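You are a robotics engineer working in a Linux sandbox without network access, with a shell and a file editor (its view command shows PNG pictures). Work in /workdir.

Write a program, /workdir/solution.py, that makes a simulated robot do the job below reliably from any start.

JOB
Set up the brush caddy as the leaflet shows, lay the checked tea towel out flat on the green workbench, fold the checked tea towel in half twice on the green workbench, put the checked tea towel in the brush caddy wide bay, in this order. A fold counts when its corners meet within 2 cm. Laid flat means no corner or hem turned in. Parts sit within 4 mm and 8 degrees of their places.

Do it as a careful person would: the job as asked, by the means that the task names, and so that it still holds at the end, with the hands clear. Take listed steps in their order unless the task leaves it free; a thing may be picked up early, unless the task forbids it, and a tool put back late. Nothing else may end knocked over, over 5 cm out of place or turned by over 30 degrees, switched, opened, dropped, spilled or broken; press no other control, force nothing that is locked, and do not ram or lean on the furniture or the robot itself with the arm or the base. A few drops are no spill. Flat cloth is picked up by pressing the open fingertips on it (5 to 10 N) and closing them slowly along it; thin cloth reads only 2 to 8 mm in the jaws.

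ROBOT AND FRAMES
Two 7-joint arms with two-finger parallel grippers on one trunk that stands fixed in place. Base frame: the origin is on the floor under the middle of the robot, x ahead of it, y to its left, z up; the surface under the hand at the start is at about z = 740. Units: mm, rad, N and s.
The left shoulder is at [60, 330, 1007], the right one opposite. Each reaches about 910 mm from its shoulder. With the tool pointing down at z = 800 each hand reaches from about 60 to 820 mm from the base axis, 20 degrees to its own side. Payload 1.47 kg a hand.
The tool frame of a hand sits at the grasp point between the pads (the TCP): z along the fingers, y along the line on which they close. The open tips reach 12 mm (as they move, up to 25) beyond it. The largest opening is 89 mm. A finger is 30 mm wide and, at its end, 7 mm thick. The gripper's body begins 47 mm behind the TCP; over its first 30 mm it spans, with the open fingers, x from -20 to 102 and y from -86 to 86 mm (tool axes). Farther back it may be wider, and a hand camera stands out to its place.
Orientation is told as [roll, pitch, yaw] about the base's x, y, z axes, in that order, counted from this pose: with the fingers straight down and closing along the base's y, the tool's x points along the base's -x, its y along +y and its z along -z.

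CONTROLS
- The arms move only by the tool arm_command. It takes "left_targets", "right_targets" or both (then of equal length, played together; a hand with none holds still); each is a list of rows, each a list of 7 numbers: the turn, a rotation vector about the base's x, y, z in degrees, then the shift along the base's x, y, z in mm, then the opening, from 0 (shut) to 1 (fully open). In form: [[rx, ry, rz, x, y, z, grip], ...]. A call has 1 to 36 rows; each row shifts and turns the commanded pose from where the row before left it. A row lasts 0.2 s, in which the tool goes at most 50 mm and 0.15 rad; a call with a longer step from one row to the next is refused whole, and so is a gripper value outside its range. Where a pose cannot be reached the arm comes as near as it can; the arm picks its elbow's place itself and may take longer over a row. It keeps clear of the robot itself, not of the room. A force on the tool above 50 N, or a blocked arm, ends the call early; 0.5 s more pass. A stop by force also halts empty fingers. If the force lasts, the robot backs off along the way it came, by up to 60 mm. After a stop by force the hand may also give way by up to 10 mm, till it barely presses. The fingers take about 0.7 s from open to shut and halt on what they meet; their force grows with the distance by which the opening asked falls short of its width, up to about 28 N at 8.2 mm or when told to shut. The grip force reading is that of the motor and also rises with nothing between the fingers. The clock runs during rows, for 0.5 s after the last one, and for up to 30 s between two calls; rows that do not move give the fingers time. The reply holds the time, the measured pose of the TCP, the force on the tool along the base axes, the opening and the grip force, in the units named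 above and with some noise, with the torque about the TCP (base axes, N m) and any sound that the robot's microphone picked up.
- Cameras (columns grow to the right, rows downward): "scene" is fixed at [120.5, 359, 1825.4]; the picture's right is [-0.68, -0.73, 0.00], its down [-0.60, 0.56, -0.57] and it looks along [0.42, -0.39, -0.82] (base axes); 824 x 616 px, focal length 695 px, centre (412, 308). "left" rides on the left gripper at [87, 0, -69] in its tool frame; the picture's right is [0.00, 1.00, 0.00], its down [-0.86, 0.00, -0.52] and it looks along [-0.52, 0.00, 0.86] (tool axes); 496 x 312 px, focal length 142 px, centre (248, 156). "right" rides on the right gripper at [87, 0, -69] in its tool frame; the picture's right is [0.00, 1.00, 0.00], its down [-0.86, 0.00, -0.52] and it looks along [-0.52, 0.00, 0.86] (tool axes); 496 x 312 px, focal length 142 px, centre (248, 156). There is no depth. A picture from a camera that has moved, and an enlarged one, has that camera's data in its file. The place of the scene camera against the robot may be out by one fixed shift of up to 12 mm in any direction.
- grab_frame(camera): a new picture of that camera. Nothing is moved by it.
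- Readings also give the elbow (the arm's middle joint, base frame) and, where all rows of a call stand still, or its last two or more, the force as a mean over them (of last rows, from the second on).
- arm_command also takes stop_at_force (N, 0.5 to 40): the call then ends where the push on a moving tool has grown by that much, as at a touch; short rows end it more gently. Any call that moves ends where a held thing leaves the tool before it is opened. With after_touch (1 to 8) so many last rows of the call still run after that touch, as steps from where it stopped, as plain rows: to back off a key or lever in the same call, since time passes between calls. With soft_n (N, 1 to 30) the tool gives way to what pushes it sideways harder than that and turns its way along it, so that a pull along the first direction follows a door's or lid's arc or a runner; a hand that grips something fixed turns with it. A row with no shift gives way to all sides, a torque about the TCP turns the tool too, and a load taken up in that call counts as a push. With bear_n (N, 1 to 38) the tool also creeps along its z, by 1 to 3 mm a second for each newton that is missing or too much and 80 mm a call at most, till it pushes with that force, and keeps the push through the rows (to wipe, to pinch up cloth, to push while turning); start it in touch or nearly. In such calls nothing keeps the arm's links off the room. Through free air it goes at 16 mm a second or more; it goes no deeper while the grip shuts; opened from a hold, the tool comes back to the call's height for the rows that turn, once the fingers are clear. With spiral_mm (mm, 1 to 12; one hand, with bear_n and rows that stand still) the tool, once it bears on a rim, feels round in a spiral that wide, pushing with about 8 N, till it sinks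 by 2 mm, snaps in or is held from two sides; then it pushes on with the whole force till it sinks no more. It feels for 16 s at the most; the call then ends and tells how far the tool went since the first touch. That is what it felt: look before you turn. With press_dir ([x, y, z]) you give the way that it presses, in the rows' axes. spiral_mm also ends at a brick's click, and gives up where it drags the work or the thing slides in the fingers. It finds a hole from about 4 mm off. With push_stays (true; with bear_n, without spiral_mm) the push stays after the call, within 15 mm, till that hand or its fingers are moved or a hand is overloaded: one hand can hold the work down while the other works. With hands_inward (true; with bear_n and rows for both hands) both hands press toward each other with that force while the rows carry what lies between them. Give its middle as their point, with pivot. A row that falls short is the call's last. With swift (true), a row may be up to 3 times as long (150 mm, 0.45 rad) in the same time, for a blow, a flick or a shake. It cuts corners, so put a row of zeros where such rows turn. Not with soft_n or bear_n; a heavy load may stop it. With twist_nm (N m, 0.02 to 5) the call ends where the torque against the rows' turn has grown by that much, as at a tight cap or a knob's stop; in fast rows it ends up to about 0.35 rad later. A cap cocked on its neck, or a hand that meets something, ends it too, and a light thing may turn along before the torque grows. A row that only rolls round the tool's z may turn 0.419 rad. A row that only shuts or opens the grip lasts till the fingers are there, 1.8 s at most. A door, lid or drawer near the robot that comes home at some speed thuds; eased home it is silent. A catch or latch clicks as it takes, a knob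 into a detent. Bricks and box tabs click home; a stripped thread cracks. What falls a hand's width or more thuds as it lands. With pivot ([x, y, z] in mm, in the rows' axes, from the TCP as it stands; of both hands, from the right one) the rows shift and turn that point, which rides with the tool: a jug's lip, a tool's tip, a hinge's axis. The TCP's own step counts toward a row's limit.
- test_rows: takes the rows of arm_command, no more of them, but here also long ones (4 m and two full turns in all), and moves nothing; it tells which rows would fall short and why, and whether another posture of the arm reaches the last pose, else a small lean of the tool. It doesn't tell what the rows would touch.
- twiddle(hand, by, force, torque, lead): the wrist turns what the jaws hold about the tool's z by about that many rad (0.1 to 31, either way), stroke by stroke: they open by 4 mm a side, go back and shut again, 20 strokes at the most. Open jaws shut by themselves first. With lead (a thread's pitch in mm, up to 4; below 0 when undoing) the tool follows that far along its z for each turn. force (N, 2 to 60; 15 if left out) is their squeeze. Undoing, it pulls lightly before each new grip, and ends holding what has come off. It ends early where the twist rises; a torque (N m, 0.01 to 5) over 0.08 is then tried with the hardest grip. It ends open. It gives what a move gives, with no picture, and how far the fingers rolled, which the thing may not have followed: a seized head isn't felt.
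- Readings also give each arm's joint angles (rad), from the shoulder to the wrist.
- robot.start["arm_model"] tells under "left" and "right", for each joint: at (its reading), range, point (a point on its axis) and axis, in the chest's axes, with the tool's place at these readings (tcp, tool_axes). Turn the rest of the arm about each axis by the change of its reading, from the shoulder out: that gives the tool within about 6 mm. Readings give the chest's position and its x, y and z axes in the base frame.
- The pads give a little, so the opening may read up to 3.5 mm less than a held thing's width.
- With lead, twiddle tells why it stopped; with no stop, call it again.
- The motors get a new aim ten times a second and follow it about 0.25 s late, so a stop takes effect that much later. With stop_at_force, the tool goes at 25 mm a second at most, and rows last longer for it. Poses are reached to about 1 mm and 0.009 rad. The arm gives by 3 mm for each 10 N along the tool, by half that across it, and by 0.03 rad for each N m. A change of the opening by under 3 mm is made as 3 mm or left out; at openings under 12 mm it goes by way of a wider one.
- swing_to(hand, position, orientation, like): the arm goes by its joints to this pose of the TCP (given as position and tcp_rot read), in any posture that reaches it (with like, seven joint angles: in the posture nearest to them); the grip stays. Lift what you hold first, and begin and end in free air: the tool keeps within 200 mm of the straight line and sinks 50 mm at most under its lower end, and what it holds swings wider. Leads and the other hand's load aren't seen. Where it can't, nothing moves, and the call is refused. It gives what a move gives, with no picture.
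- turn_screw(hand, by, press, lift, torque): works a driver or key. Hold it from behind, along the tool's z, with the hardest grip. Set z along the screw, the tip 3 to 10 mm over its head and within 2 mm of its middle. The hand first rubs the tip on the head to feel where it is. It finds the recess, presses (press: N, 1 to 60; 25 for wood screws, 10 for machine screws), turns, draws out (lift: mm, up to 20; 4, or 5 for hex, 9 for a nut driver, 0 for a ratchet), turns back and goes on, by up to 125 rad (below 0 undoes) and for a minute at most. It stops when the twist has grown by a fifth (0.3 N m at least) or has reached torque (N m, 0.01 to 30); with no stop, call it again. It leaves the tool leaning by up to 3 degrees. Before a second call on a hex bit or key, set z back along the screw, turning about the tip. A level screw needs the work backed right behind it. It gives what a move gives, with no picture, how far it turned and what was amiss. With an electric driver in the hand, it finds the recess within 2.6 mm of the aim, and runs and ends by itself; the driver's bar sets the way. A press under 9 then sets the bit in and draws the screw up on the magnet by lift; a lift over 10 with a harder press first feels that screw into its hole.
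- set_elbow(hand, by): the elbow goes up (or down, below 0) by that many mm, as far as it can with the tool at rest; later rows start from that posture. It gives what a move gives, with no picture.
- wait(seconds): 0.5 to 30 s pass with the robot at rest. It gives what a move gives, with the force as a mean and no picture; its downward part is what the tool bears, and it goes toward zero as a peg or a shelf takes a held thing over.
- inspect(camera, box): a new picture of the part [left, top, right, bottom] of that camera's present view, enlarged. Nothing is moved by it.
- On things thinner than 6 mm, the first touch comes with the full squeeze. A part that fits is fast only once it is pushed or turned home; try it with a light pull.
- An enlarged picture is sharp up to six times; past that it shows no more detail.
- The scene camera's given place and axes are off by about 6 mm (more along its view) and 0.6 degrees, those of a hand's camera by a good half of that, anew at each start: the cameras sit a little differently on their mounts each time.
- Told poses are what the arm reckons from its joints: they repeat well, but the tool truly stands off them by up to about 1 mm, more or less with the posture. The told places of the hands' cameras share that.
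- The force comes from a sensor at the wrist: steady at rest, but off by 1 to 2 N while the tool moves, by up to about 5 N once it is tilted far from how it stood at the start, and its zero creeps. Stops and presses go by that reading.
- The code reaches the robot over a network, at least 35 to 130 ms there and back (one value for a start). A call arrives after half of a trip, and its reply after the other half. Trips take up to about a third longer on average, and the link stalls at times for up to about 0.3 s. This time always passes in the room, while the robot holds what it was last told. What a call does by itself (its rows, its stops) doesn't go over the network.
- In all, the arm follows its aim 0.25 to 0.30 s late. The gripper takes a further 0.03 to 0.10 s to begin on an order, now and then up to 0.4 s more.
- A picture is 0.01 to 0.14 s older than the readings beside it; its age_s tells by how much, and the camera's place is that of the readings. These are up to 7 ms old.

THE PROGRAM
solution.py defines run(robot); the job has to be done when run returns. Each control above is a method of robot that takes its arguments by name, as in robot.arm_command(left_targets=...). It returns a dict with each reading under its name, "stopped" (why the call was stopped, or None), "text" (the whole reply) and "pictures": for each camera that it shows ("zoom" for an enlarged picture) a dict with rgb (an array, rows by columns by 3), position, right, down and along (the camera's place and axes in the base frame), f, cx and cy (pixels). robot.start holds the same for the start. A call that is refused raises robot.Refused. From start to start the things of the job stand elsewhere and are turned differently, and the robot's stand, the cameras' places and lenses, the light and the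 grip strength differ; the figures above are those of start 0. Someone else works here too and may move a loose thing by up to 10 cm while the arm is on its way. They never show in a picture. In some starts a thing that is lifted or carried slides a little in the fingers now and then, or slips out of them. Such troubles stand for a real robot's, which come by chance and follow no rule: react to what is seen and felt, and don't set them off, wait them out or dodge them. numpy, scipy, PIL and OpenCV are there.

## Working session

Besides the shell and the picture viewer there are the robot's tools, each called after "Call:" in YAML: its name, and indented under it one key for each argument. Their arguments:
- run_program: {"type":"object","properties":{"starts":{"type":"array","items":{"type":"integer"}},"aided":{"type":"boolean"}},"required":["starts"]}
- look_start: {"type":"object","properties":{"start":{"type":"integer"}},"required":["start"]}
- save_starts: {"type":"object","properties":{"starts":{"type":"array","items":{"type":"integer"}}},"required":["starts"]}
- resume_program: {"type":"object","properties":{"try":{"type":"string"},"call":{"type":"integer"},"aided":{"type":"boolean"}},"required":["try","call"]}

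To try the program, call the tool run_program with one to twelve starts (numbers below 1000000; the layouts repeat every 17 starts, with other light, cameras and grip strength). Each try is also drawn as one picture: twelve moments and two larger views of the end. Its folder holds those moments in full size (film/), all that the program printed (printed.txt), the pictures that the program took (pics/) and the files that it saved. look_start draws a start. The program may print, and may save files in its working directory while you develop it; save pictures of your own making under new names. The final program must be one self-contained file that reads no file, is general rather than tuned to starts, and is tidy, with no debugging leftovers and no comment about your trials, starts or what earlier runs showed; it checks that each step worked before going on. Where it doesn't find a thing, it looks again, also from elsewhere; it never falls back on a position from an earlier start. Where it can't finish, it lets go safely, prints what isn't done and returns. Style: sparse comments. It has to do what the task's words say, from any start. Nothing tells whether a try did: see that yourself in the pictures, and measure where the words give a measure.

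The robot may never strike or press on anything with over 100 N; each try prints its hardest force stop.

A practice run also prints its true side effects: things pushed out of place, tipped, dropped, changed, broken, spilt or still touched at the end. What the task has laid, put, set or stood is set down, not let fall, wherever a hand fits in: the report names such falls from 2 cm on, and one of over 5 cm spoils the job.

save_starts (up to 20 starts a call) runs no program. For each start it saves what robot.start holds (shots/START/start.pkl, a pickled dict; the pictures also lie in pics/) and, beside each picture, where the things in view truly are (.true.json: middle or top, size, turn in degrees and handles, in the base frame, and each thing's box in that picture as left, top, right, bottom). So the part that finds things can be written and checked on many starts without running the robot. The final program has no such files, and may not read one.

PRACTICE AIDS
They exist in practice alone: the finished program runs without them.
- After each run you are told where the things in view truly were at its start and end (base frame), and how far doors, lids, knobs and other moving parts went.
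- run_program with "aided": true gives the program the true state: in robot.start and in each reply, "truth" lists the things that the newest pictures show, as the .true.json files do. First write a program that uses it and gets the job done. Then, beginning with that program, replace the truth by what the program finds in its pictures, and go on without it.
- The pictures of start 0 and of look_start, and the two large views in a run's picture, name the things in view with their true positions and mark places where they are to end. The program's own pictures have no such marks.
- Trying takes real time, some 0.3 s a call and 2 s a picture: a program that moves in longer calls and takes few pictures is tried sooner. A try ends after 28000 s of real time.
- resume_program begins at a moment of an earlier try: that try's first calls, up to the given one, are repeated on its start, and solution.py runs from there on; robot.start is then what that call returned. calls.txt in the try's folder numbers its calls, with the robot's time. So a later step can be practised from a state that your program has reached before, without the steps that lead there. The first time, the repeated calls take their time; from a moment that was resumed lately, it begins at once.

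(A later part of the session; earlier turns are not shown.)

View /workdir/tmp/a.png

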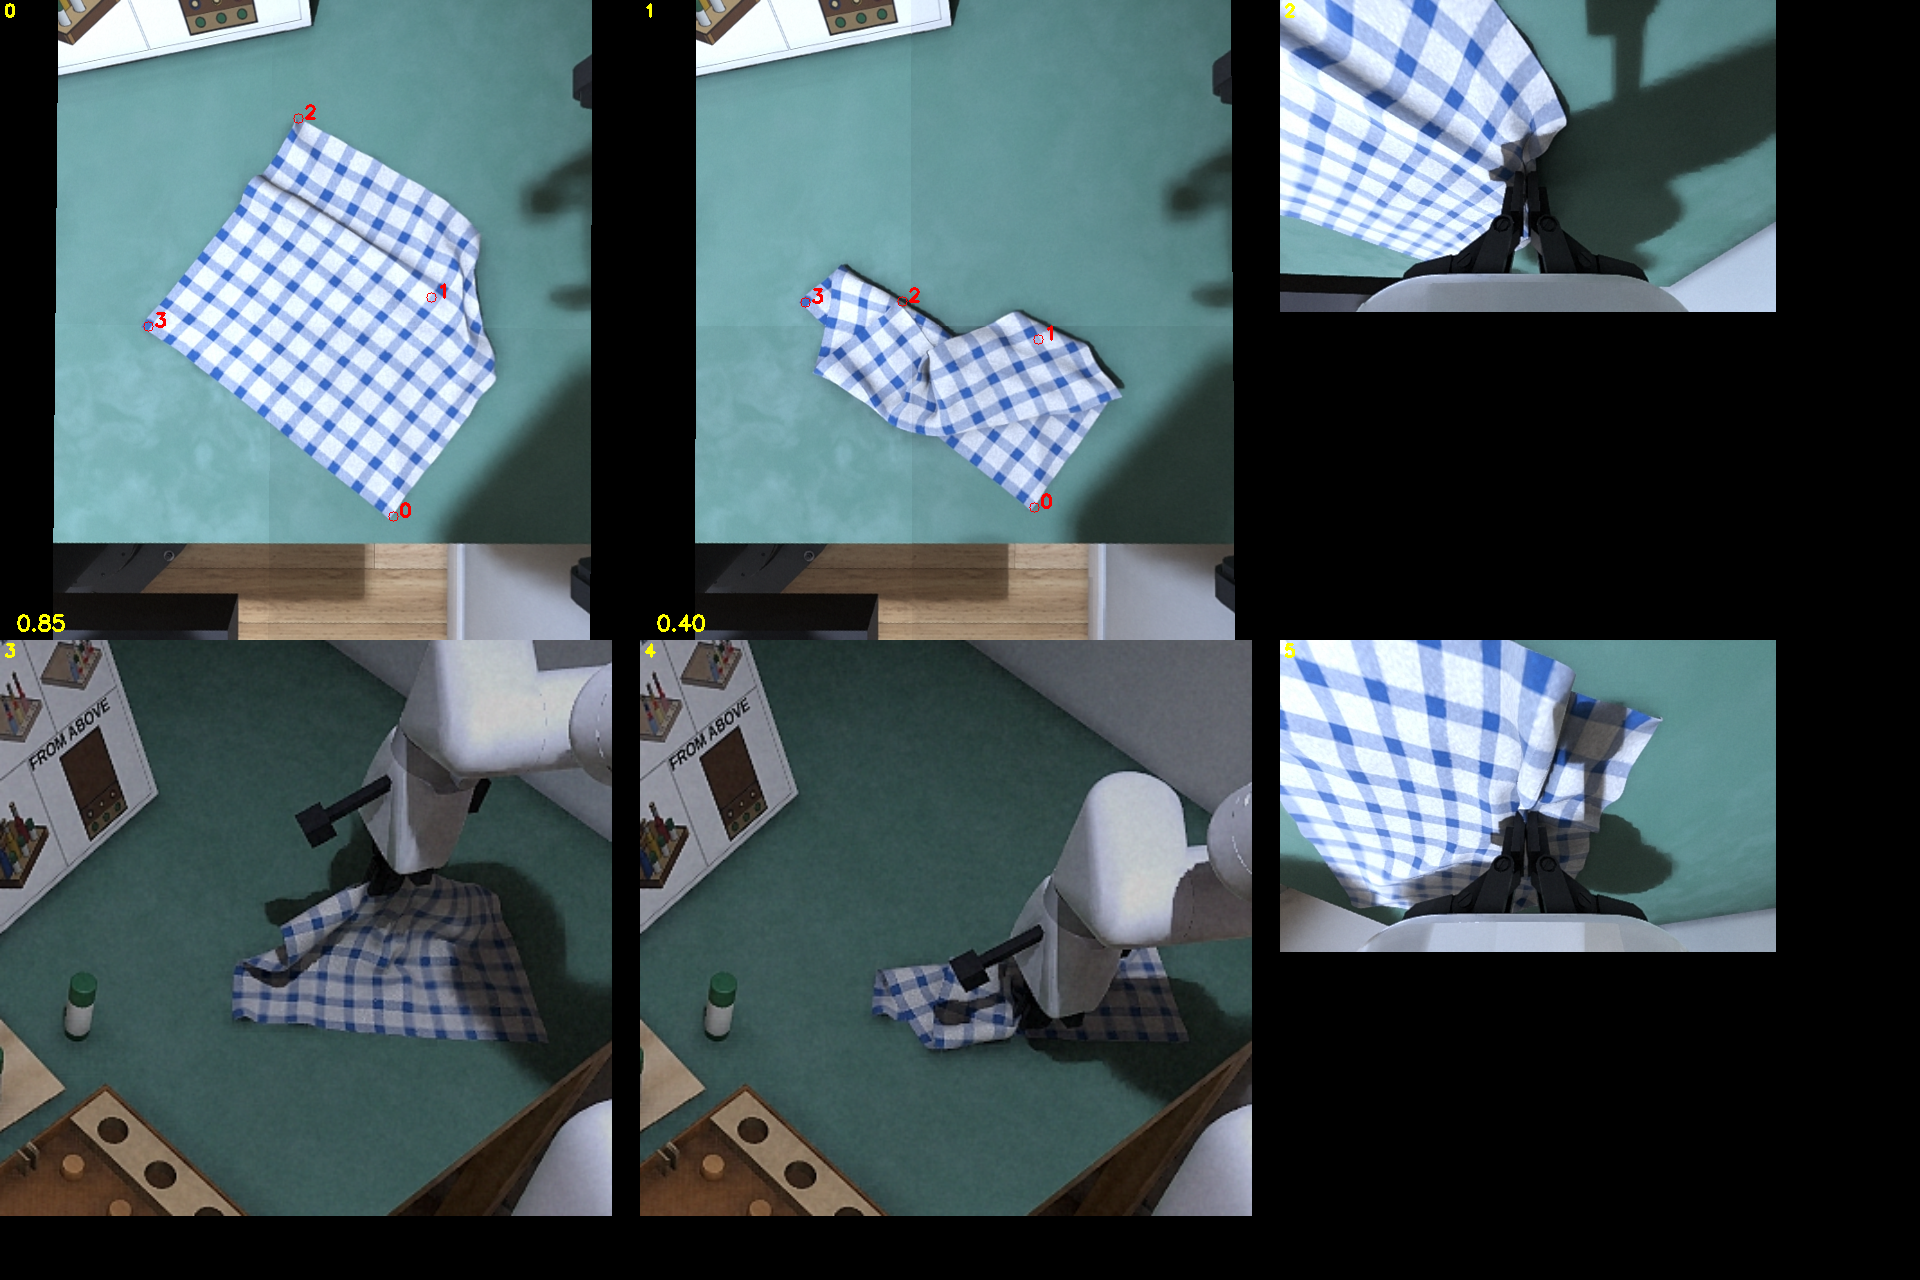

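```bash
cd /workdir; ls; ls src exp runs; wc -l src/* exp/*; cat build.py; cat src/00_head.py src/01_dev.py src/05_view.py
```

```text
build.py
devlib.py
exp
montage.py
pics
runs
shots
solution.py
src
start0
t_kin.py
tmp
tops.sh
exp:
base0.py
common.py
e1.py
e2.py
t1.py
t2.py
t3.py
t4.py

runs:
002_start4
003_start9
004_start11
004_start6
004_start9
005_start2
005_start3
005_start8
005_start9
006_start8
007_start8
008_start12
008_start4
008_start7
008_start8
009_start8

src:
00_head.py
01_dev.py
05_view.py
10_kin.py
20_motion.py
   69 src/00_head.py
   19 src/01_dev.py
   45 src/05_view.py
   62 src/10_kin.py
  151 src/20_motion.py
   55 exp/base0.py
   54 exp/common.py
   20 exp/e1.py
   27 exp/e2.py
   37 exp/t1.py
   17 exp/t2.py
   32 exp/t3.py
   25 exp/t4.py
  613 total
import sys,glob
dev='--final' not in sys.argv
extra=[a for a in sys.argv[1:] if not a.startswith('--')]
text=''.join(open(f).read() for f in sorted(glob.glob('/workdir/src/*.py'))+extra)
if not dev: text=''.join(l for l in text.splitlines(True) if not l.rstrip().endswith('# DEV'))
compile(text,'solution.py','exec')
open('/workdir/solution.py','w').write(text.rstrip()+'\n')
print(len(text.splitlines()),'lines')
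"""Sets up the brush caddy, then spreads, folds and stows the tea towel. Units: mm, degrees, N."""
import cv2
import numpy as np
from scipy import ndimage
from scipy.optimize import least_squares
from scipy.spatial.transform import Rotation

UP = np.array([0.0, 0.0, 1.0])
TOOL_DOWN = np.diag([-1.0, 1.0, -1.0])
FULL_OPENING = 88.8


class Failed(Exception):
    """A step that did not work."""


def norm(v):
    return float(np.linalg.norm(v))


def unit(v):
    v = np.asarray(v, float)
    return v / max(norm(v), 1e-9)


def at(xy, z):
    return np.array([xy[0], xy[1], z], float)


def heading(v):
    return float(np.degrees(np.arctan2(v[1], v[0])))


def direction(angle):
    return np.array([np.cos(np.radians(angle)), np.sin(np.radians(angle))])


def perp(v):
    return np.array([-v[1], v[0]])


def wrap(angle, period=360.0):
    return (angle + period / 2) % period - period / 2


def turn(axis, angle):
    return cv2.Rodrigues(unit(axis) * np.radians(angle))[0]


def rotvec(R):
    return Rotation.from_matrix(R).as_rotvec()


def tool(yaw, pitch=0.0, roll=0.0):
    """Fingers down, the camera behind them as seen along yaw; pitch swings the tips forward, roll to the left."""
    return turn(UP, yaw) @ turn([0, 1, 0], -pitch) @ turn([1, 0, 0], roll) @ TOOL_DOWN


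def split_pose(R):
    """An orientation as a lean of the fingers from the vertical (rotation vector) and a yaw."""
    axis = np.cross(-UP, R[:, 2])
    lean = unit(axis) * np.arctan2(norm(axis), -R[2, 2])
    return lean, heading(-(cv2.Rodrigues(-lean)[0] @ R)[:, 0])


def join_pose(lean, yaw):
    return cv2.Rodrigues(np.asarray(lean, float))[0] @ tool(yaw)


import time, pickle, json  # DEV
T0 = time.time()  # DEV
LOG = open("log.txt", "a")  # DEV
TRUTH = {}  # DEV
COUNT = [0]  # DEV
def log(*a):  # DEV
    print(*[np.round(x, 1).tolist() if isinstance(x, np.ndarray) else (round(x, 2) if isinstance(x, float) else x) for x in a], file=LOG, flush=True)  # DEV
def log_reply(r, rows, options):  # DEV
    extra = [l for l in r["text"].split("\n") if not l.startswith(("left_", "right_", "chest", "clock", "head")) and "joints allow" not in l]  # DEV
    for h in rows:  # DEV
        s = h.side  # DEV
        log("   .", r["clock"], "rt%d" % (time.time() - T0), s[0], len(rows[h]), r[s + "_position"], "y%.0f" % split_pose(h.R)[1], "F", r[s + "_wrist_force"], "g", r[s + "_opening"], r[s + "_grip_force"], options or "", " | ".join(extra)[:300])  # DEV
def note_truth(reply, data, camera, rig):  # DEV
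    COUNT[0] += 1  # DEV
    if "truth" in reply:  # DEV
        TRUTH["all"] = reply["truth"]  # DEV
        for t in reply["truth"]: TRUTH[t["name"]] = t  # DEV
    with open("views.pkl", "ab") as f:  # DEV
        pickle.dump(dict(n=COUNT[0], camera=camera, data={k: v for k, v in data.items() if k != "rgb"}, truth=reply.get("truth"), clock=rig.reply["clock"], tag=TRUTH.get("tag"), mount=rig.hands[camera].mount.error.copy() if camera in rig.hands else None, state={k: v for k, v in rig.reply.items() if k.startswith(("left_", "right_"))}), f)  # DEV
# ---------------------------------------------------------------- cameras

class Mount:
    """How a hand camera truly sits, against what is told: a turn and a shift in its own axes."""

    def __init__(self):
        self.error = np.zeros(6)


class View:
    """A picture with the geometry of its camera."""

    def __init__(self, data, mount=None):
        self.rgb = np.ascontiguousarray(data["rgb"])
        self.height, self.width = self.rgb.shape[:2]
        self.f, self.centre = float(data["f"]), np.array([data["cx"], data["cy"]], float) - 0.5
        u, _, vt = np.linalg.svd(np.array([data["right"], data["down"], data["along"]], float).T)
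        self.told = np.array(data["position"], float), u @ vt
        self.mount = mount or Mount()

    @property
    def eye(self):
        return self.told[0] + self.told[1] @ self.mount.error[3:]

    @property
    def axes(self):
        return self.told[1] @ cv2.Rodrigues(self.mount.error[:3])[0]

    def project(self, points):
        local = (np.asarray(points, float) - self.eye) @ self.axes
        return self.centre + self.f * local[..., :2] / np.maximum(local[..., 2:], 1.0)

    def rays(self, pixels):
        flat = (np.asarray(pixels, float) - self.centre) / self.f
        return np.concatenate([flat, np.ones_like(flat[..., :1])], -1) @ self.axes.T

    def on_level(self, pixels, z):
        rays = self.rays(pixels)
        return self.eye + rays * ((z - self.eye[2]) / np.minimum(rays[..., 2:], -1e-6))

    def inside(self, pixels, margin=0.0):
        u, v = pixels[..., 0], pixels[..., 1]
        return (u >= margin) & (v >= margin) & (u <= self.width - 1 - margin) & (v <= self.height - 1 - margin)
```

```bash
cd /workdir; cat src/10_kin.py src/20_motion.py; cat exp/common.py; cat devlib.py montage.py tops.sh
```

```text
# ---------------------------------------------------------------- kinematics

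JOINT_ROOM = np.array([0.2, 0.2, 0.2, 0.62, 0.3, 0.2, 0.2])


class Chain:
    """Forward and inverse kinematics of one arm, in the base frame."""

    def __init__(self, start, side):
        model = start["arm_model"][side]
        axes, origin = np.array(start["chest axes"]).T, np.array(start["chest position"])
        self.zero = np.array(model["at"])
        self.low, self.high = np.array(model["range"]).T
        self.points = np.array(model["point"]) @ axes.T + origin
        self.axes = np.array([unit(a) for a in model["axis"]]) @ axes.T
        self.tcp = axes @ np.array(model["tcp"]) + origin
        self.frame = axes @ np.array(model["tool_axes"]).T
        self.shoulder = self.points[0]
        self.sign = np.sign(self.axes[0][2])

    def forward(self, q):
        R, t = np.eye(3), np.zeros(3)
        points, axes = np.zeros((7, 3)), np.zeros((7, 3))
        for i in range(7):
            points[i], axes[i] = R @ self.points[i] + t, R @ self.axes[i]
            step = cv2.Rodrigues(axes[i] * (q[i] - self.zero[i]))[0]
            R, t = step @ R, step @ (t - points[i]) + points[i]
        return R @ self.tcp + t, R @ self.frame, points, axes

    def track(self, q, p, R, rounds=40):
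        """Joint angles near q for a pose, with the elbow kept up; None if it is out of reach."""
        q = np.array(q, float)
        for n in range(rounds):
            now, frame, points, axes = self.forward(q)
            error = np.r_[(p - now) / 300, cv2.Rodrigues(R @ frame.T)[0].ravel()]
            if n > 2 and norm(error) < 0.003:
                return q
            J = np.vstack([np.cross(axes, now - points).T / 300, axes.T])
            inverse = J.T @ np.linalg.inv(J @ J.T + 1e-3 * np.eye(6))
            step = inverse @ error
            if n < 6:
                step -= (np.eye(7) - inverse @ J)[:, 2] * 0.4 * q[2]
            q += step * min(1.0, 0.4 / max(np.abs(step).max(), 1e-9))
        return None

    def posture(self, p, R):
        """The elbow-up posture for a pose, whatever the joint limits; None if it is out of reach."""
        q = np.array([self.sign * np.radians(heading(p - self.shoulder)), 0.0, 0, 1.7, 0, 1.2, 0])
        q[6] -= self.sign * np.radians(wrap(split_pose(R)[1] - split_pose(self.forward(q)[1])[1]))
        q = self.track(q, p, R, 60)
        if q is not None:
            q[[4, 6]] = wrap(q[[4, 6]], 2 * np.pi)
        return q

    def solve(self, p, R):
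        """The same, but only if it leaves every joint some room."""
        q = self.posture(np.asarray(p, float), R)
        if q is None or np.any(q < self.low + JOINT_ROOM) or np.any(q > self.high - np.minimum(JOINT_ROOM, 0.3)):
            return None
        return q


# ---------------------------------------------------------------- motion

class Hand:
    """One arm with its gripper and camera."""

    def __init__(self, rig, side):
        self.rig, self.side = rig, side
        self.chain = Chain(rig.reply, side)
        self.grip = FULL_OPENING if self.opening > 85 else self.opening
        self.grip = 0.0 if self.read("grip_force") > 15 else self.grip  # DEV
        self.mount = Mount()

    def read(self, name):
        return self.rig.reply[f"{self.side}_{name}"]

    @property
    def p(self):
        return np.array(self.read("position"), float)

    @property
    def R(self):
        return Rotation.from_euler("xyz", self.read("tcp_rot")).as_matrix() @ TOOL_DOWN

    @property
    def q(self):
        return np.array(self.read("joint angles"), float)

    @property
    def opening(self):
        return float(self.read("opening"))

    @property
    def force(self):
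        return np.array(self.rig.reply.get(f"{self.side}_mean force", self.read("wrist_force")), float)

    def bearing(self, p):
        return heading(np.asarray(p)[:2] - self.chain.shoulder[:2])

    def reaches(self, p, R):
        return self.chain.solve(np.asarray(p, float), R) is not None

    def leg(self, start, end, q, speed, spin):
        """Poses along a straight line, turning the way round that the wrist allows."""
        (p0, R0), (p1, R1) = start, end
        (lean0, yaw0), (lean1, yaw1) = split_pose(R0), split_pose(R1)
        short = wrap(yaw1 - yaw0)
        best = None
        for swing in (short, short - np.copysign(360, short)):
            angle = abs(swing) + np.degrees(norm(lean1 - lean0))
            n = max(1, int(np.ceil(max(norm(p1 - p0) / speed, angle / spin) - 1e-6)))
            poses = [(p0 + (p1 - p0) * s, join_pose(lean0 + (lean1 - lean0) * s, yaw0 + swing * s))
                     for s in np.arange(1, n + 1) / n]
            now, slack = q, 1.0
            for pose in poses:
                after = self.chain.track(now, *pose)
                now = now if after is None else after
                slack = min(slack, np.pi - 0.09 - np.abs(now[[4, 6]]).max())
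            if best is None or slack > max(best[0] + 0.05, -0.02):
                best = slack, poses, now
            if slack > -0.02:
                break
        return best[1], best[2]

    def rows(self, *stops, speed=45.0, spin=8.0, grip=None):
        """Rows through the stops: points, or (point, orientation) pairs."""
        if grip is not None:
            self.grip = grip
        poses, q = [(self.p, self.R)], self.chain.posture(self.p, self.R)
        if q is None:
            q = self.q
        q[6] = self.q[6] + wrap(q[6] - self.q[6], 2 * np.pi)
        for stop in stops:
            p, R = stop if isinstance(stop, tuple) else (stop, poses[-1][1])
            more, q = self.leg(poses[-1], (np.asarray(p, float), R), q, speed, spin)
            poses += more
        return [self.row(b[0] - a[0], np.degrees(rotvec(b[1] @ a[1].T))) for a, b in zip(poses, poses[1:])]

    def row(self, shift=(0, 0, 0), spin=(0, 0, 0)):
        return [*map(float, spin), *map(float, shift), float(np.clip(self.grip / FULL_OPENING, 0, 1))]

    def play(self, rows, **options):
        return self.rig.play({self: rows}, **options)

    def move(self, *stops, speed=45.0, spin=8.0, grip=None, **options):
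        return self.play(self.rows(*stops, speed=speed, spin=spin, grip=grip), **options)

    def swing(self, p, R):
        """Goes through free air into the elbow-up posture for a pose."""
        like = self.chain.solve(p, R)
        if like is None:
            return False
        try:
            self.rig.reply = self.rig.robot.swing_to(
                hand=self.side, position=[float(x) for x in p], like=[float(x) for x in like],
                orientation=[float(x) for x in Rotation.from_matrix(R @ TOOL_DOWN).as_euler("xyz")])
        except self.rig.robot.Refused as e:
            log("swing refused", e)  # DEV
            return False
        log_reply(self.rig.reply, {self: []}, {"swing": self.q.tolist()})  # DEV
        return True

    def shift(self, by, speed=45.0, **options):
        n = max(1, int(np.ceil(norm(by) / speed)))
        return self.play([self.row(np.asarray(by, float) / n)] * n, **options)

    def grip_rows(self, opening, steps=1):
        rows = []
        for self.grip in np.linspace(min(self.grip, self.opening) if opening < self.grip else self.opening,
                                     opening, steps + 1)[1:]:
            rows.append(self.row())
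        return rows

    def set_grip(self, opening, steps=1):
        return self.play(self.grip_rows(opening, steps) + [self.row()])

    def picture(self, box=None):
        return self.rig.picture(self.side, box)


class Rig:
    """The robot with its latest readings."""

    def __init__(self, robot):
        self.robot, self.reply = robot, robot.start
        self.left, self.right = Hand(self, "left"), Hand(self, "right")
        self.hands = {"left": self.left, "right": self.right}

    def play(self, rows, **options):
        """Plays the rows of one or both hands; returns why they were cut short, if they were."""
        n = max(len(r) for r in rows.values())
        rows = {hand: r + [hand.row()] * (n - len(r)) for hand, r in rows.items()}
        for i in range(0, n, 36):
            self.reply = self.robot.arm_command(**{f"{h.side}_targets": r[i:i + 36] for h, r in rows.items()}, **options)
            log_reply(self.reply, rows, options)  # DEV
            if self.reply["stopped"]:
                return self.reply["stopped"]
        return None

    def wait(self, seconds=0.5):
        self.reply = self.robot.wait(seconds=seconds)

    def picture(self, camera, box=None):
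        if box is None:
            reply = self.robot.grab_frame(camera=camera)
        else:
            reply = self.robot.inspect(camera=camera, box=[int(b) for b in box])
        data = reply["pictures"][camera if box is None else "zoom"]
        note_truth(reply, data, camera, self)  # DEV
        return View(data, self.hands[camera].mount if camera in self.hands else None)


NSHOT=[0]
def ortho(views, centre, size=640, z=742, res=1.0):
    n=int(size/res); g=(np.arange(n)-n/2)*res
    P=np.stack([centre[0]-g[:,None]+0*g[None],centre[1]-g[None]+0*g[:,None],np.full((n,n),z)],-1)
    out=np.zeros((n,n,3),np.uint8)
    for v in views:
        uv=v.project(P).astype(np.float32)
        ok=v.inside(uv)
        out[ok]=cv2.remap(v.rgb,uv[...,0],uv[...,1],cv2.INTER_LINEAR)[ok]
    return out
def top_view(hand, xy, yaw=-90, h=470, tiles=False, label=''):
    R=tool(yaw,-13)
    eye=at(xy,740+h)
    p=eye-R@np.array([87,0,-69.])
    if hand.p[2]<850: hand.move(at(hand.p,880))
    if abs(hand.q[2])>0.5 and hand.p[2]<1000: hand.move(at(hand.p,1000),grip=FULL_OPENING)
    if abs(hand.q[2])>0.5: hand.swing(p,R)
    hand.move((p,R),grip=FULL_OPENING)
    boxes=[[101,0,395,185]] if not tiles else [[x,y,x+149,y+94] for x in (100,247) for y in (0,92)]
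    vs=[hand.picture(b) for b in boxes]
    im=ortho(vs,xy)[...,::-1].copy()
    C,_=towel()
    for k,c in enumerate(C):
        q=(int(320-(c[1]-xy[1])),int(320-(c[0]-xy[0])))
        cv2.circle(im,q,5,(0,0,255),1); cv2.putText(im,str(k),(q[0]+6,q[1]),0,0.6,(0,0,255),2)
    cv2.putText(im,label+' %.2f'%TRUTH['checked tea towel']['lies_open'],(5,630),0,0.7,(0,255,255),2)
    NSHOT[0]+=1; cv2.imwrite('top%02d.png'%NSHOT[0],im)
def pinch(hand,p,yaw,z=740,op=36,force=6,either=True):
    if either and abs(wrap(yaw-hand.bearing(p)))<60: yaw+=180
    R=tool(yaw)
    hand.move((at(p,860),R),at(p,z+36),grip=op)
    hand.shift([0,0,-20],stop_at_force=2.5)
    hand.play([hand.row()]*2+hand.grip_rows(0,6)+[hand.row()],bear_n=force)
    log('PINCH',p,yaw,hand.opening,hand.p[2])
def towel():
    t=TRUTH['checked tea towel']; C=np.array(t['own_corners'])
    log('TOWEL',C.astype(int).tolist(),t['lies_open'],t['top_z'],np.linalg.norm(C-np.roll(C,-1,0),axis=1).round()); return C,np.array(t['centre'])
def let_go(hand,op=30):
    hand.set_grip(op); hand.shift([0,0,90])
def which(robot):
    p=robot.start['pictures']['scene']['position']
    tab={0:(120.5,359),1:(-122.7,412.9),2:(-146,273.9),3:(-349.9,326),4:(190.1,-335.4),5:(281.9,705.2),7:(-136.1,300.8),8:(40,288.4),11:(-323.4,352.3),12:(-142.3,762.1),13:(124.3,286.6),14:(431,556.9),15:(19.6,377),16:(-246.5,271.4)}
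    return min(tab,key=lambda k:norm(p[:2]-tab[k]))
def bench():
    t=TRUTH['green workbench']['top']; return t[0]-395,t[1]-595
def corner_pinch(R,k,inset=24,op=50,across=True):
    C,ctr=towel()
    d=unit(ctr[:2]-C[k,:2]); p=C[k,:2]+d*inset
    yaw=heading(d)+(0 if across else 90)
    x0,y0=bench()
    opts=[y for y in (yaw,yaw+180) if abs(wrap(y-R.bearing(p)))>25]
    yaw=max(opts,key=lambda y:min((p-100*direction(y))[1]-y0,60)+min(-300-(p-100*direction(y))[1],0)*0.3)
    pinch(R,p,yaw,op=op,force=8,either=False)
    return p,yaw,wrap(yaw-heading(d))
import pickle,glob,os
def views(d):
    out=[]
    with open(d+'/views.pkl','rb') as f:
        while True:
            try: out.append(pickle.load(f))
            except EOFError: break
    files=sorted(glob.glob(d+'/pics/*.png'))
    files=[f for f in files if not os.path.basename(f).startswith('000_')]
    if len(files)==len(out):
        for v,f in zip(out,files): v['file']=f
    return out
import sys,cv2,numpy as np
def montage(files,out,cols,scale=1.0,labels=None):
    ims=[cv2.imread(f) if isinstance(f,str) else f for f in files]
    ims=[cv2.resize(i,None,fx=scale,fy=scale,interpolation=cv2.INTER_AREA if scale<1 else cv2.INTER_CUBIC) for i in ims]
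    h=max(i.shape[0] for i in ims);w=max(i.shape[1] for i in ims)
    rows=(len(ims)+cols-1)//cols
    M=np.zeros((rows*h,cols*w,3),np.uint8)
    for k,i in enumerate(ims):
        r,c=divmod(k,cols);M[r*h:r*h+i.shape[0],c*w:c*w+i.shape[1]]=i
        cv2.putText(M,str(labels[k] if labels else k),(c*w+4,r*h+16),0,0.55,(0,255,255),2)
    cv2.imwrite(out,M)
if __name__=='__main__':
    montage(sys.argv[4:],sys.argv[1],int(sys.argv[2]),float(sys.argv[3]),[f.split('/')[-1][:-4] for f in sys.argv[4:]])
#!/bin/bash
# usage: tops.sh cols scale dirs...
c=$1; s=$2; shift; shift
python3 /workdir/montage.py /workdir/tmp/a.png $c $s $(for d in "$@"; do ls $d/top*.png; done)
```

View /workdir/start0/pics/000_scene.png

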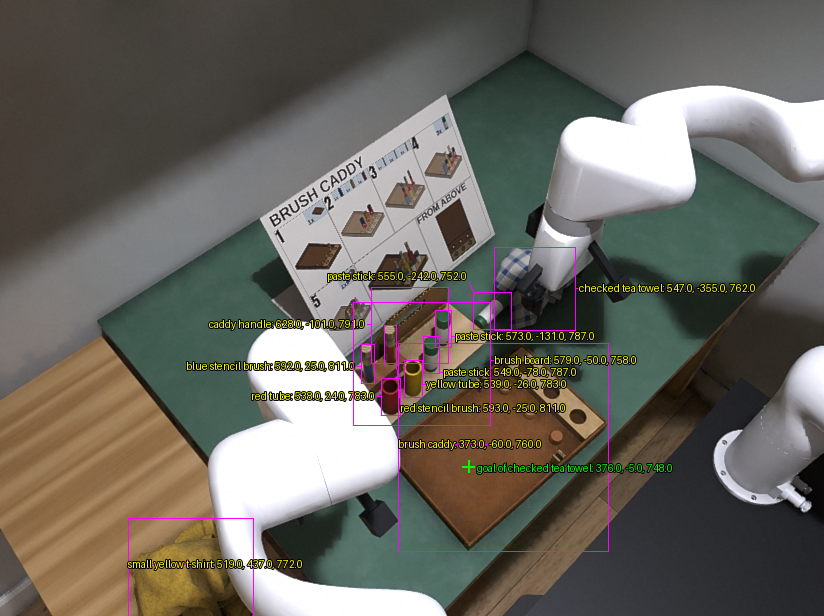

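```bash
cd /workdir; cat shots/0/pics/000_scene.true.json | head -c 7000; echo; ls shots/0/pics runs/002_start4/pics runs/003_start9/pics; cat exp/t1.py exp/t2.py exp/t3.py exp/t4.py
```

```text
{"time_s": 0.0, "things": [{"name": "brush caddy", "centre": [373.0, -60.0, 760.0], "size": [310.0, 200.0, 40.0], "yaw": -93.0, "tilt": 0, "foot_top_z": [740.0, 780.0], "box": [398, 343, 608, 551]}, {"name": "caddy handle", "centre": [628.0, -101.0, 791.0], "size": [190.0, 6.0, 90.0], "yaw": -89.0, "tilt": 0, "foot_top_z": [746.0, 836.0], "box": [371, 287, 448, 363]}, {"name": "red tube", "centre": [538.0, 24.0, 783.0], "size": [30.0, 29.0, 75.0], "yaw": -89.0, "tilt": 0, "foot_top_z": [746.0, 821.0], "box": [381, 378, 400, 415]}, {"name": "red stencil brush", "centre": [593.0, -25.0, 811.0], "size": [18.0, 18.0, 130.0], "yaw": -89.0, "tilt": 0, "foot_top_z": [746.0, 876.0], "box": [384, 325, 396, 365]}, {"name": "paste stick", "centre": [549.0, -78.0, 787.0], "size": [25.0, 25.0, 82.0], "yaw": -89.0, "tilt": 0, "foot_top_z": [746.0, 828.0], "box": [423, 336, 439, 373]}, {"name": "yellow tube", "centre": [539.0, -26.0, 783.0], "size": [30.0, 29.0, 75.0], "yaw": -89.0, "tilt": 0, "foot_top_z": [746.0, 821.0], "box": [404, 360, 422, 397]}, {"name": "yellow stencil brush", "centre": [591.0, 75.0, 811.0], "size": [18.0, 18.0, 130.0], "yaw": -89.0, "tilt": 0, "foot_top_z": [746.0, 876.0]}, {"name": "paste stick", "centre": [573.0, -131.0, 787.0], "size": [25.0, 25.0, 82.0], "yaw": -131.0, "tilt": 0, "foot_top_z": [746.0, 828.0], "box": [435, 310, 451, 347]}, {"name": "blue tube", "centre": [695.0, 72.0, 754.0], "size": [30.0, 29.0, 75.0], "yaw": -91.0, "tilt": 90, "foot_top_z": [736.0, 773.0]}, {"name": "blue stencil brush", "centre": [592.0, 25.0, 811.0], "size": [18.0, 18.0, 130.0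], "yaw": -89.0, "tilt": 0, "foot_top_z": [746.0, 876.0], "box": [361, 344, 374, 383]}, {"name": "paste stick", "centre": [555.0, -242.0, 752.0], "size": [25.0, 25.0, 82.0], "yaw": -175.0, "tilt": 90, "foot_top_z": [738.0, 767.0], "box": [473, 292, 511, 329]}, {"name": "checked tea towel", "centre": [547.0, -355.0, 762.0], "corners": [[506.0, -242.0, 741.0], [536.0, -460.0, 741.0], [577.0, -448.0, 743.0], [596.0, -291.0, 749.0]], "top_z": 803.0, "own_corners": [[506.0, -242.0, 741.0], [490.0, -346.0, 741.0], [536.0, -460.0, 741.0], [560.0, -295.0, 748.0]], "lies_open": 0.2, "box": [494, 247, 575, 330]}, {"name": "green workbench", "top": [648.0, -298.0, 740.0], "size": [1190.0, 790.0], "yaw": -90.0}, {"name": "brush caddy wide bay", "top": [376.0, -5.0, 748.0], "size": [188.0, 188.0], "yaw": -93.0}, {"name": "brush board", "centre": [579.0, -50.0, 758.0], "size": [300.0, 125.0, 36.0], "yaw": -89.0, "tilt": 0, "foot_top_z": [740.0, 776.0], "box": [353, 302, 490, 425]}, {"name": "small yellow t-shirt", "centre": [519.0, 437.0, 772.0], "corners": [[437.0, 374.0, 742.0], [588.0, 356.0, 744.0], [606.0, 490.0, 742.0], [479.0, 542.0, 749.0]], "top_z": 856.0, "own_corners": [[428.0, 407.0, 746.0], [515.0, 399.0, 742.0], [593.0, 366.0, 743.0], [487.0, 532.0, 741.0]], "lies_open": 0.23, "neck": [608.0, 483.0, 747.0], "box": [128, 518, 253, 616]}]}
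runs/002_start4/pics:
000_left.json
000_left.png
000_right.json
000_right.png
000_scene.json
000_scene.png
001_zoom.json
001_zoom.png
002_zoom.json
002_zoom.png
003_zoom.json
003_zoom.png
004_zoom.json
004_zoom.png
005_zoom.json
005_zoom.png
006_zoom.json
006_zoom.png
007_zoom.json
007_zoom.png
008_zoom.json
008_zoom.png
009_zoom.json
009_zoom.png
011_scene.json
011_scene.png

runs/003_start9/pics:
000_left.json
000_left.png
000_right.json
000_right.png
000_scene.json
000_scene.png
003_scene.json
003_scene.png
004_zoom.json
004_zoom.png
005_zoom.json
005_zoom.png
006_zoom.json
006_zoom.png
008_right.json
008_right.png
009_zoom.json
009_zoom.png
013_right.json
013_right.png
015_right.json
015_right.png
018_scene.json
018_scene.png
019_right.json
019_right.png
021_scene.json
021_scene.png

shots/0/pics:
000_left.json
000_left.png
000_left.true.json
000_right.json
000_right.png
000_right.true.json
000_scene.json
000_scene.png
000_scene.true.json
def top_view(hand, xy, yaw=-90, h=420, half=330):
    R=tool(yaw,-31.3+8)
    eye=at(xy,740+h)
    p=eye-R@np.array([87,0,-69.])
    hand.move((p,R))
    v=View(hand.rig.robot.start['pictures'][hand.side])
    r=141.6*half/h
    cy=156-141.6*np.tan(np.radians(8))
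    return hand.picture([248-r,cy-r*0.629,248+r,cy+r*0.629])
def pinch(hand,p,yaw,z=740,op=36):
    R=tool(yaw)
    hand.move((at(p,880),R),at(p,z+34),grip=op)
    hand.shift([0,0,-20],stop_at_force=2.5)
    hand.play([hand.row()]*2+hand.grip_rows(0,6)+[hand.row()],bear_n=6)
def towel():
    t=TRUTH['checked tea towel']; log('TOWEL',t['own_corners'],t['lies_open'],t['top_z']); return np.array(t['own_corners']),np.array(t['centre'])
def run(robot):
    rig=Rig(robot); R,L=rig.right,rig.left
    L.move(np.array([350,250,1100.]))
    rig.picture('scene')
    x0=TRUTH['green workbench']['top'][0]-395; y0=TRUTH['green workbench']['top'][1]-595
    C,ctr=towel()
    mid=np.array([x0+210,y0+300])
    top_view(R,ctr[:2])
    for step,k in enumerate([2,0,1,3]):
        C,ctr=towel()
        d=unit(ctr[:2]-C[k,:2]); p=C[k,:2]+d*20
        pinch(R,p,wrap(heading(d)+180,180)-180 if abs(wrap(heading(d)-R.bearing(p)))<20 else heading(d))
        R.move(at(p,850),(at(mid,1220),tool(-90)))
        R.play([R.row([0,45,0]),R.row([0,-45,0])]*2+[R.row()]*2)
        rig.picture('scene'); towel()
        s=1 if step%2==0 else -1
        a=mid+[0,s*130]; b=mid-[0,s*200]
        R.move(at(a,1170),at(b,775),speed=35)
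        R.set_grip(40)
        R.move(at(b,900))
        top_view(R,mid); towel()
def run(robot):
    rig=Rig(robot); R,L=rig.right,rig.left
    mid=np.array([470,-590.])
    top_view(R,mid)
    p=np.array([500,-620.])
    pinch(R,p,-90,z=760)
    R.move(at(p,790),at(p+[190,0],790),speed=25); let_go(R)
    top_view(R,mid+[60,0])
    for it in range(3):
        C,ctr=towel()
        k=[1,3,0,2][int(np.argmin(C[[1,3,0,2],0]))] if it==0 else int(np.argmax(C[:,1]*(1 if it==1 else -1)))
        k=0 if it==0 and C[0,0]<C[2,0] else (2 if it==0 else k)
        d=unit(ctr[:2]-C[k,:2]); p=C[k,:2]+d*20
        pinch(R,p,heading(d))
        goal=[np.array([290,-600.]),mid+[0,230],mid-[0,230]][it]
        R.move(at(p,785),at(goal,785),at(goal,772),speed=25); let_go(R)
        top_view(R,mid)
def run(robot):
    rig=Rig(robot); R,L=rig.right,rig.left
    var={4:(180,40),7:(-90,40),8:(180,110),12:(-90,110),1:(180,70)}[which(robot)]
    L.move(np.array([350,250,1100.]))
    rig.picture('scene')
    x0,y0=bench()
    mid=np.array([x0+215,y0+330])
    C,ctr=towel()
    R.move((at(ctr,1000),tool(-90)))
    for step,k in enumerate([2,0]):
        p,yaw,rel=corner_pinch(R,k)
        if step==0: a,b=np.array([mid[0],y0+250]),np.array([mid[0],y0+560])
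        else: a,b=np.array([x0+390,y0+470]),np.array([x0+30,y0+470])
        if step==0: a,b=b,a-[0,70]
        Rl=tool(heading(a-b)+rel)
        R.move(at(p,850),(at(mid,1200),Rl),at(a,1200))
        R.play([R.row([0,0,-45]),R.row([0,0,45])]*2+[R.row()]*2)
        R.move(at(a,1160),at(b,775),speed=35)
        let_go(R)
        top_view(R,mid,label=str(var))
    C,ctr=towel()
    p=C[0,:2]+0.55*(C[2,:2]-C[0,:2])+[0,-45]
    pinch(R,p,var[0],z=750,op=60,force=8,either=False)
    q=np.array([p[0],y0+100])
    R.move(at(p+[0,-var[1]/2],766+var[1]),at(q+[0,var[1]],766+var[1]),at(q,775),speed=30); let_go(R)
    top_view(R,mid-[0,60])
    C,ctr=towel()
    k=1 if C[1,1]>C[3,1] else 3
    p,yaw,rel=corner_pinch(R,k)
    q=np.array([mid[0],y0+600])
    R.move(at(p+[0,var[1]/2],766+var[1]),at(q-[0,var[1]],766+var[1]),at(q,775),speed=30); let_go(R)
    top_view(R,mid+[0,60])
def run(robot):
    rig=Rig(robot); R,L=rig.right,rig.left
    mid=np.array([470,-500.])
    rig.picture('scene')
    C,ctr=towel()
    d=unit(C[1,:2]-C[3,:2])
    p=C[3,:2]+d*335
    pinch(R,p,heading(d)+90,op=50,force=7)
    R.move(at(p-d*30,860),at(p-d*50,800),at(p+d*10,775),speed=25)
    R.picture()
    R.move(at(p+d*90,775),speed=25); let_go(R)
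    top_view(R,mid-[0,50],tiles=True)
    C,ctr=towel()
    a=(C[1,:2]+C[2,:2])/2; b=(C[0,:2]+C[3,:2])/2
    d=unit(b-a)
    p=a+d*25
    pinch(R,p,heading(d)+90,op=44,force=7)
    R.picture()
    q=b-d*20
    R.move(at(p+d*40,820),at((p+q)/2,880),speed=25)
    c=rig.picture('scene'); towel()
    R.move(at(q-d*30,830),at(q,778),speed=25)
    c=rig.picture('scene'); towel()
    let_go(R)
    top_view(R,mid-[0,50],tiles=True)
```

```bash
cd /workdir; cat > tmp/tab.py <<'E'
import json,glob,numpy as np
for n in range(17):
    T={}
    for f in glob.glob(f'shots/{n}/pics/*.true.json'):
        for t in json.load(open(f))['things']: T[t['name']]=t
    b=T['green workbench']['top']; x0,y0=b[0]-395,b[1]-595
    c=T['brush caddy']; B=T.get('brush board'); L=[t for k,t in T.items() if 'leaf' in k]
    yr=c['centre'][1]-160; 
    br=B['centre'][1]-152 if B else 999
    yl=min(yr,br)-20
    d=lambda x,y:int(np.hypot(x-60,y-330))
    dr=lambda x,y:int(np.hypot(x-60,y+330))
    print(n,'x0',x0,'y0',y0,'caddy',c['centre'][:2],c['yaw'],'board',B and B['centre'][:2],'leaf',L and L[0]['centre'][:2],'yl',yl,'Lnear',d(x0+30,yl),'Lfar',d(x0+300,yl),'Rfar',dr(x0+300,yl-300),'free',yl-y0)
E
python3 tmp/tab.py; ./tops.sh 3 0.6 runs/008_start8 runs/009_start8
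```

```text
0 x0 253.0 y0 -893.0 caddy [373.0, -60.0] -93.0 board [579.0, -50.0] leaf [] yl -240.0 Lnear 612 Lfar 753 Rfar 535 free 653.0
1 x0 203.0 y0 -943.0 caddy [334.0, -55.0] -93.0 board [533.0, -108.0] leaf [] yl -280.0 Lnear 634 Lfar 753 Rfar 508 free 663.0
2 x0 203.0 y0 -943.0 caddy [332.0, -84.0] -94.0 board [533.0, -76.0] leaf [734.0, -432.0] yl -264.0 Lnear 618 Lfar 741 Rfar 501 free 679.0
3 x0 203.0 y0 -943.0 caddy [335.0, -114.0] -89.0 board [533.0, -86.0] leaf [] yl -294.0 Lnear 647 Lfar 765 Rfar 515 free 649.0
4 x0 253.0 y0 -843.0 caddy [385.0, -44.0] -87.0 board [592.0, 3.0] leaf [] yl -224.0 Lnear 597 Lfar 741 Rfar 529 free 619.0
5 x0 253.0 y0 -1043.0 caddy [374.0, -221.0] -86.0 board [582.0, -222.0] leaf [825.0, -377.0] yl -401.0 Lnear 764 Lfar 881 Rfar 617 free 642.0
6 x0 203.0 y0 -943.0 caddy [344.0, -123.0] -94.0 board [544.0, -133.0] leaf [] yl -305.0 Lnear 658 Lfar 774 Rfar 521 free 638.0
7 x0 253.0 y0 -893.0 caddy [371.0, -101.0] -92.0 board [583.0, -41.0] leaf [] yl -281.0 Lnear 650 Lfar 785 Rfar 553 free 612.0
8 x0 253.0 y0 -893.0 caddy [382.0, -82.0] -86.0 board [583.0, -58.0] leaf [] yl -262.0 Lnear 632 Lfar 770 Rfar 544 free 631.0
9 x0 203.0 y0 -943.0 caddy [355.0, -79.0] -90.0 board [536.0, -74.0] leaf [] yl -259.0 Lnear 613 Lfar 737 Rfar 498 free 684.0
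10 x0 203.0 y0 -993.0 caddy [330.0, -152.0] -88.0 board [533.0, -158.0] leaf [] yl -332.0 Lnear 684 Lfar 796 Rfar 536 free 661.0
11 x0 253.0 y0 -893.0 caddy [396.0, -109.0] -88.0 board [586.0, -51.0] leaf [] yl -289.0 Lnear 657 Lfar 791 Rfar 556 free 604.0
12 x0 203.0 y0 -843.0 caddy [326.0, 20.0] -90.0 board [525.0, -22.0] leaf [] yl -194.0 Lnear 551 Lfar 686 Rfar 472 free 649.0
13 x0 303.0 y0 -943.0 caddy [430.0, -126.0] 87.0 board [633.0, -108.0] leaf [] yl -306.0 Lnear 692 Lfar 836 Rfar 609 free 637.0
14 x0 303.0 y0 -993.0 caddy [431.0, -206.0] -87.0 board [642.0, -146.0] leaf [] yl -386.0 Lnear 766 Lfar 898 Rfar 649 free 607.0
15 x0 203.0 y0 -993.0 caddy [335.0, -107.0] -85.0 board None leaf [754.0, -270.0] yl -287.0 Lnear 640 Lfar 759 Rfar 512 free 706.0
16 x0 203.0 y0 -943.0 caddy [341.0, -121.0] -89.0 board [534.0, -90.0] leaf [] yl -301.0 Lnear 654 Lfar 770 Rfar 519 free 642.0
```

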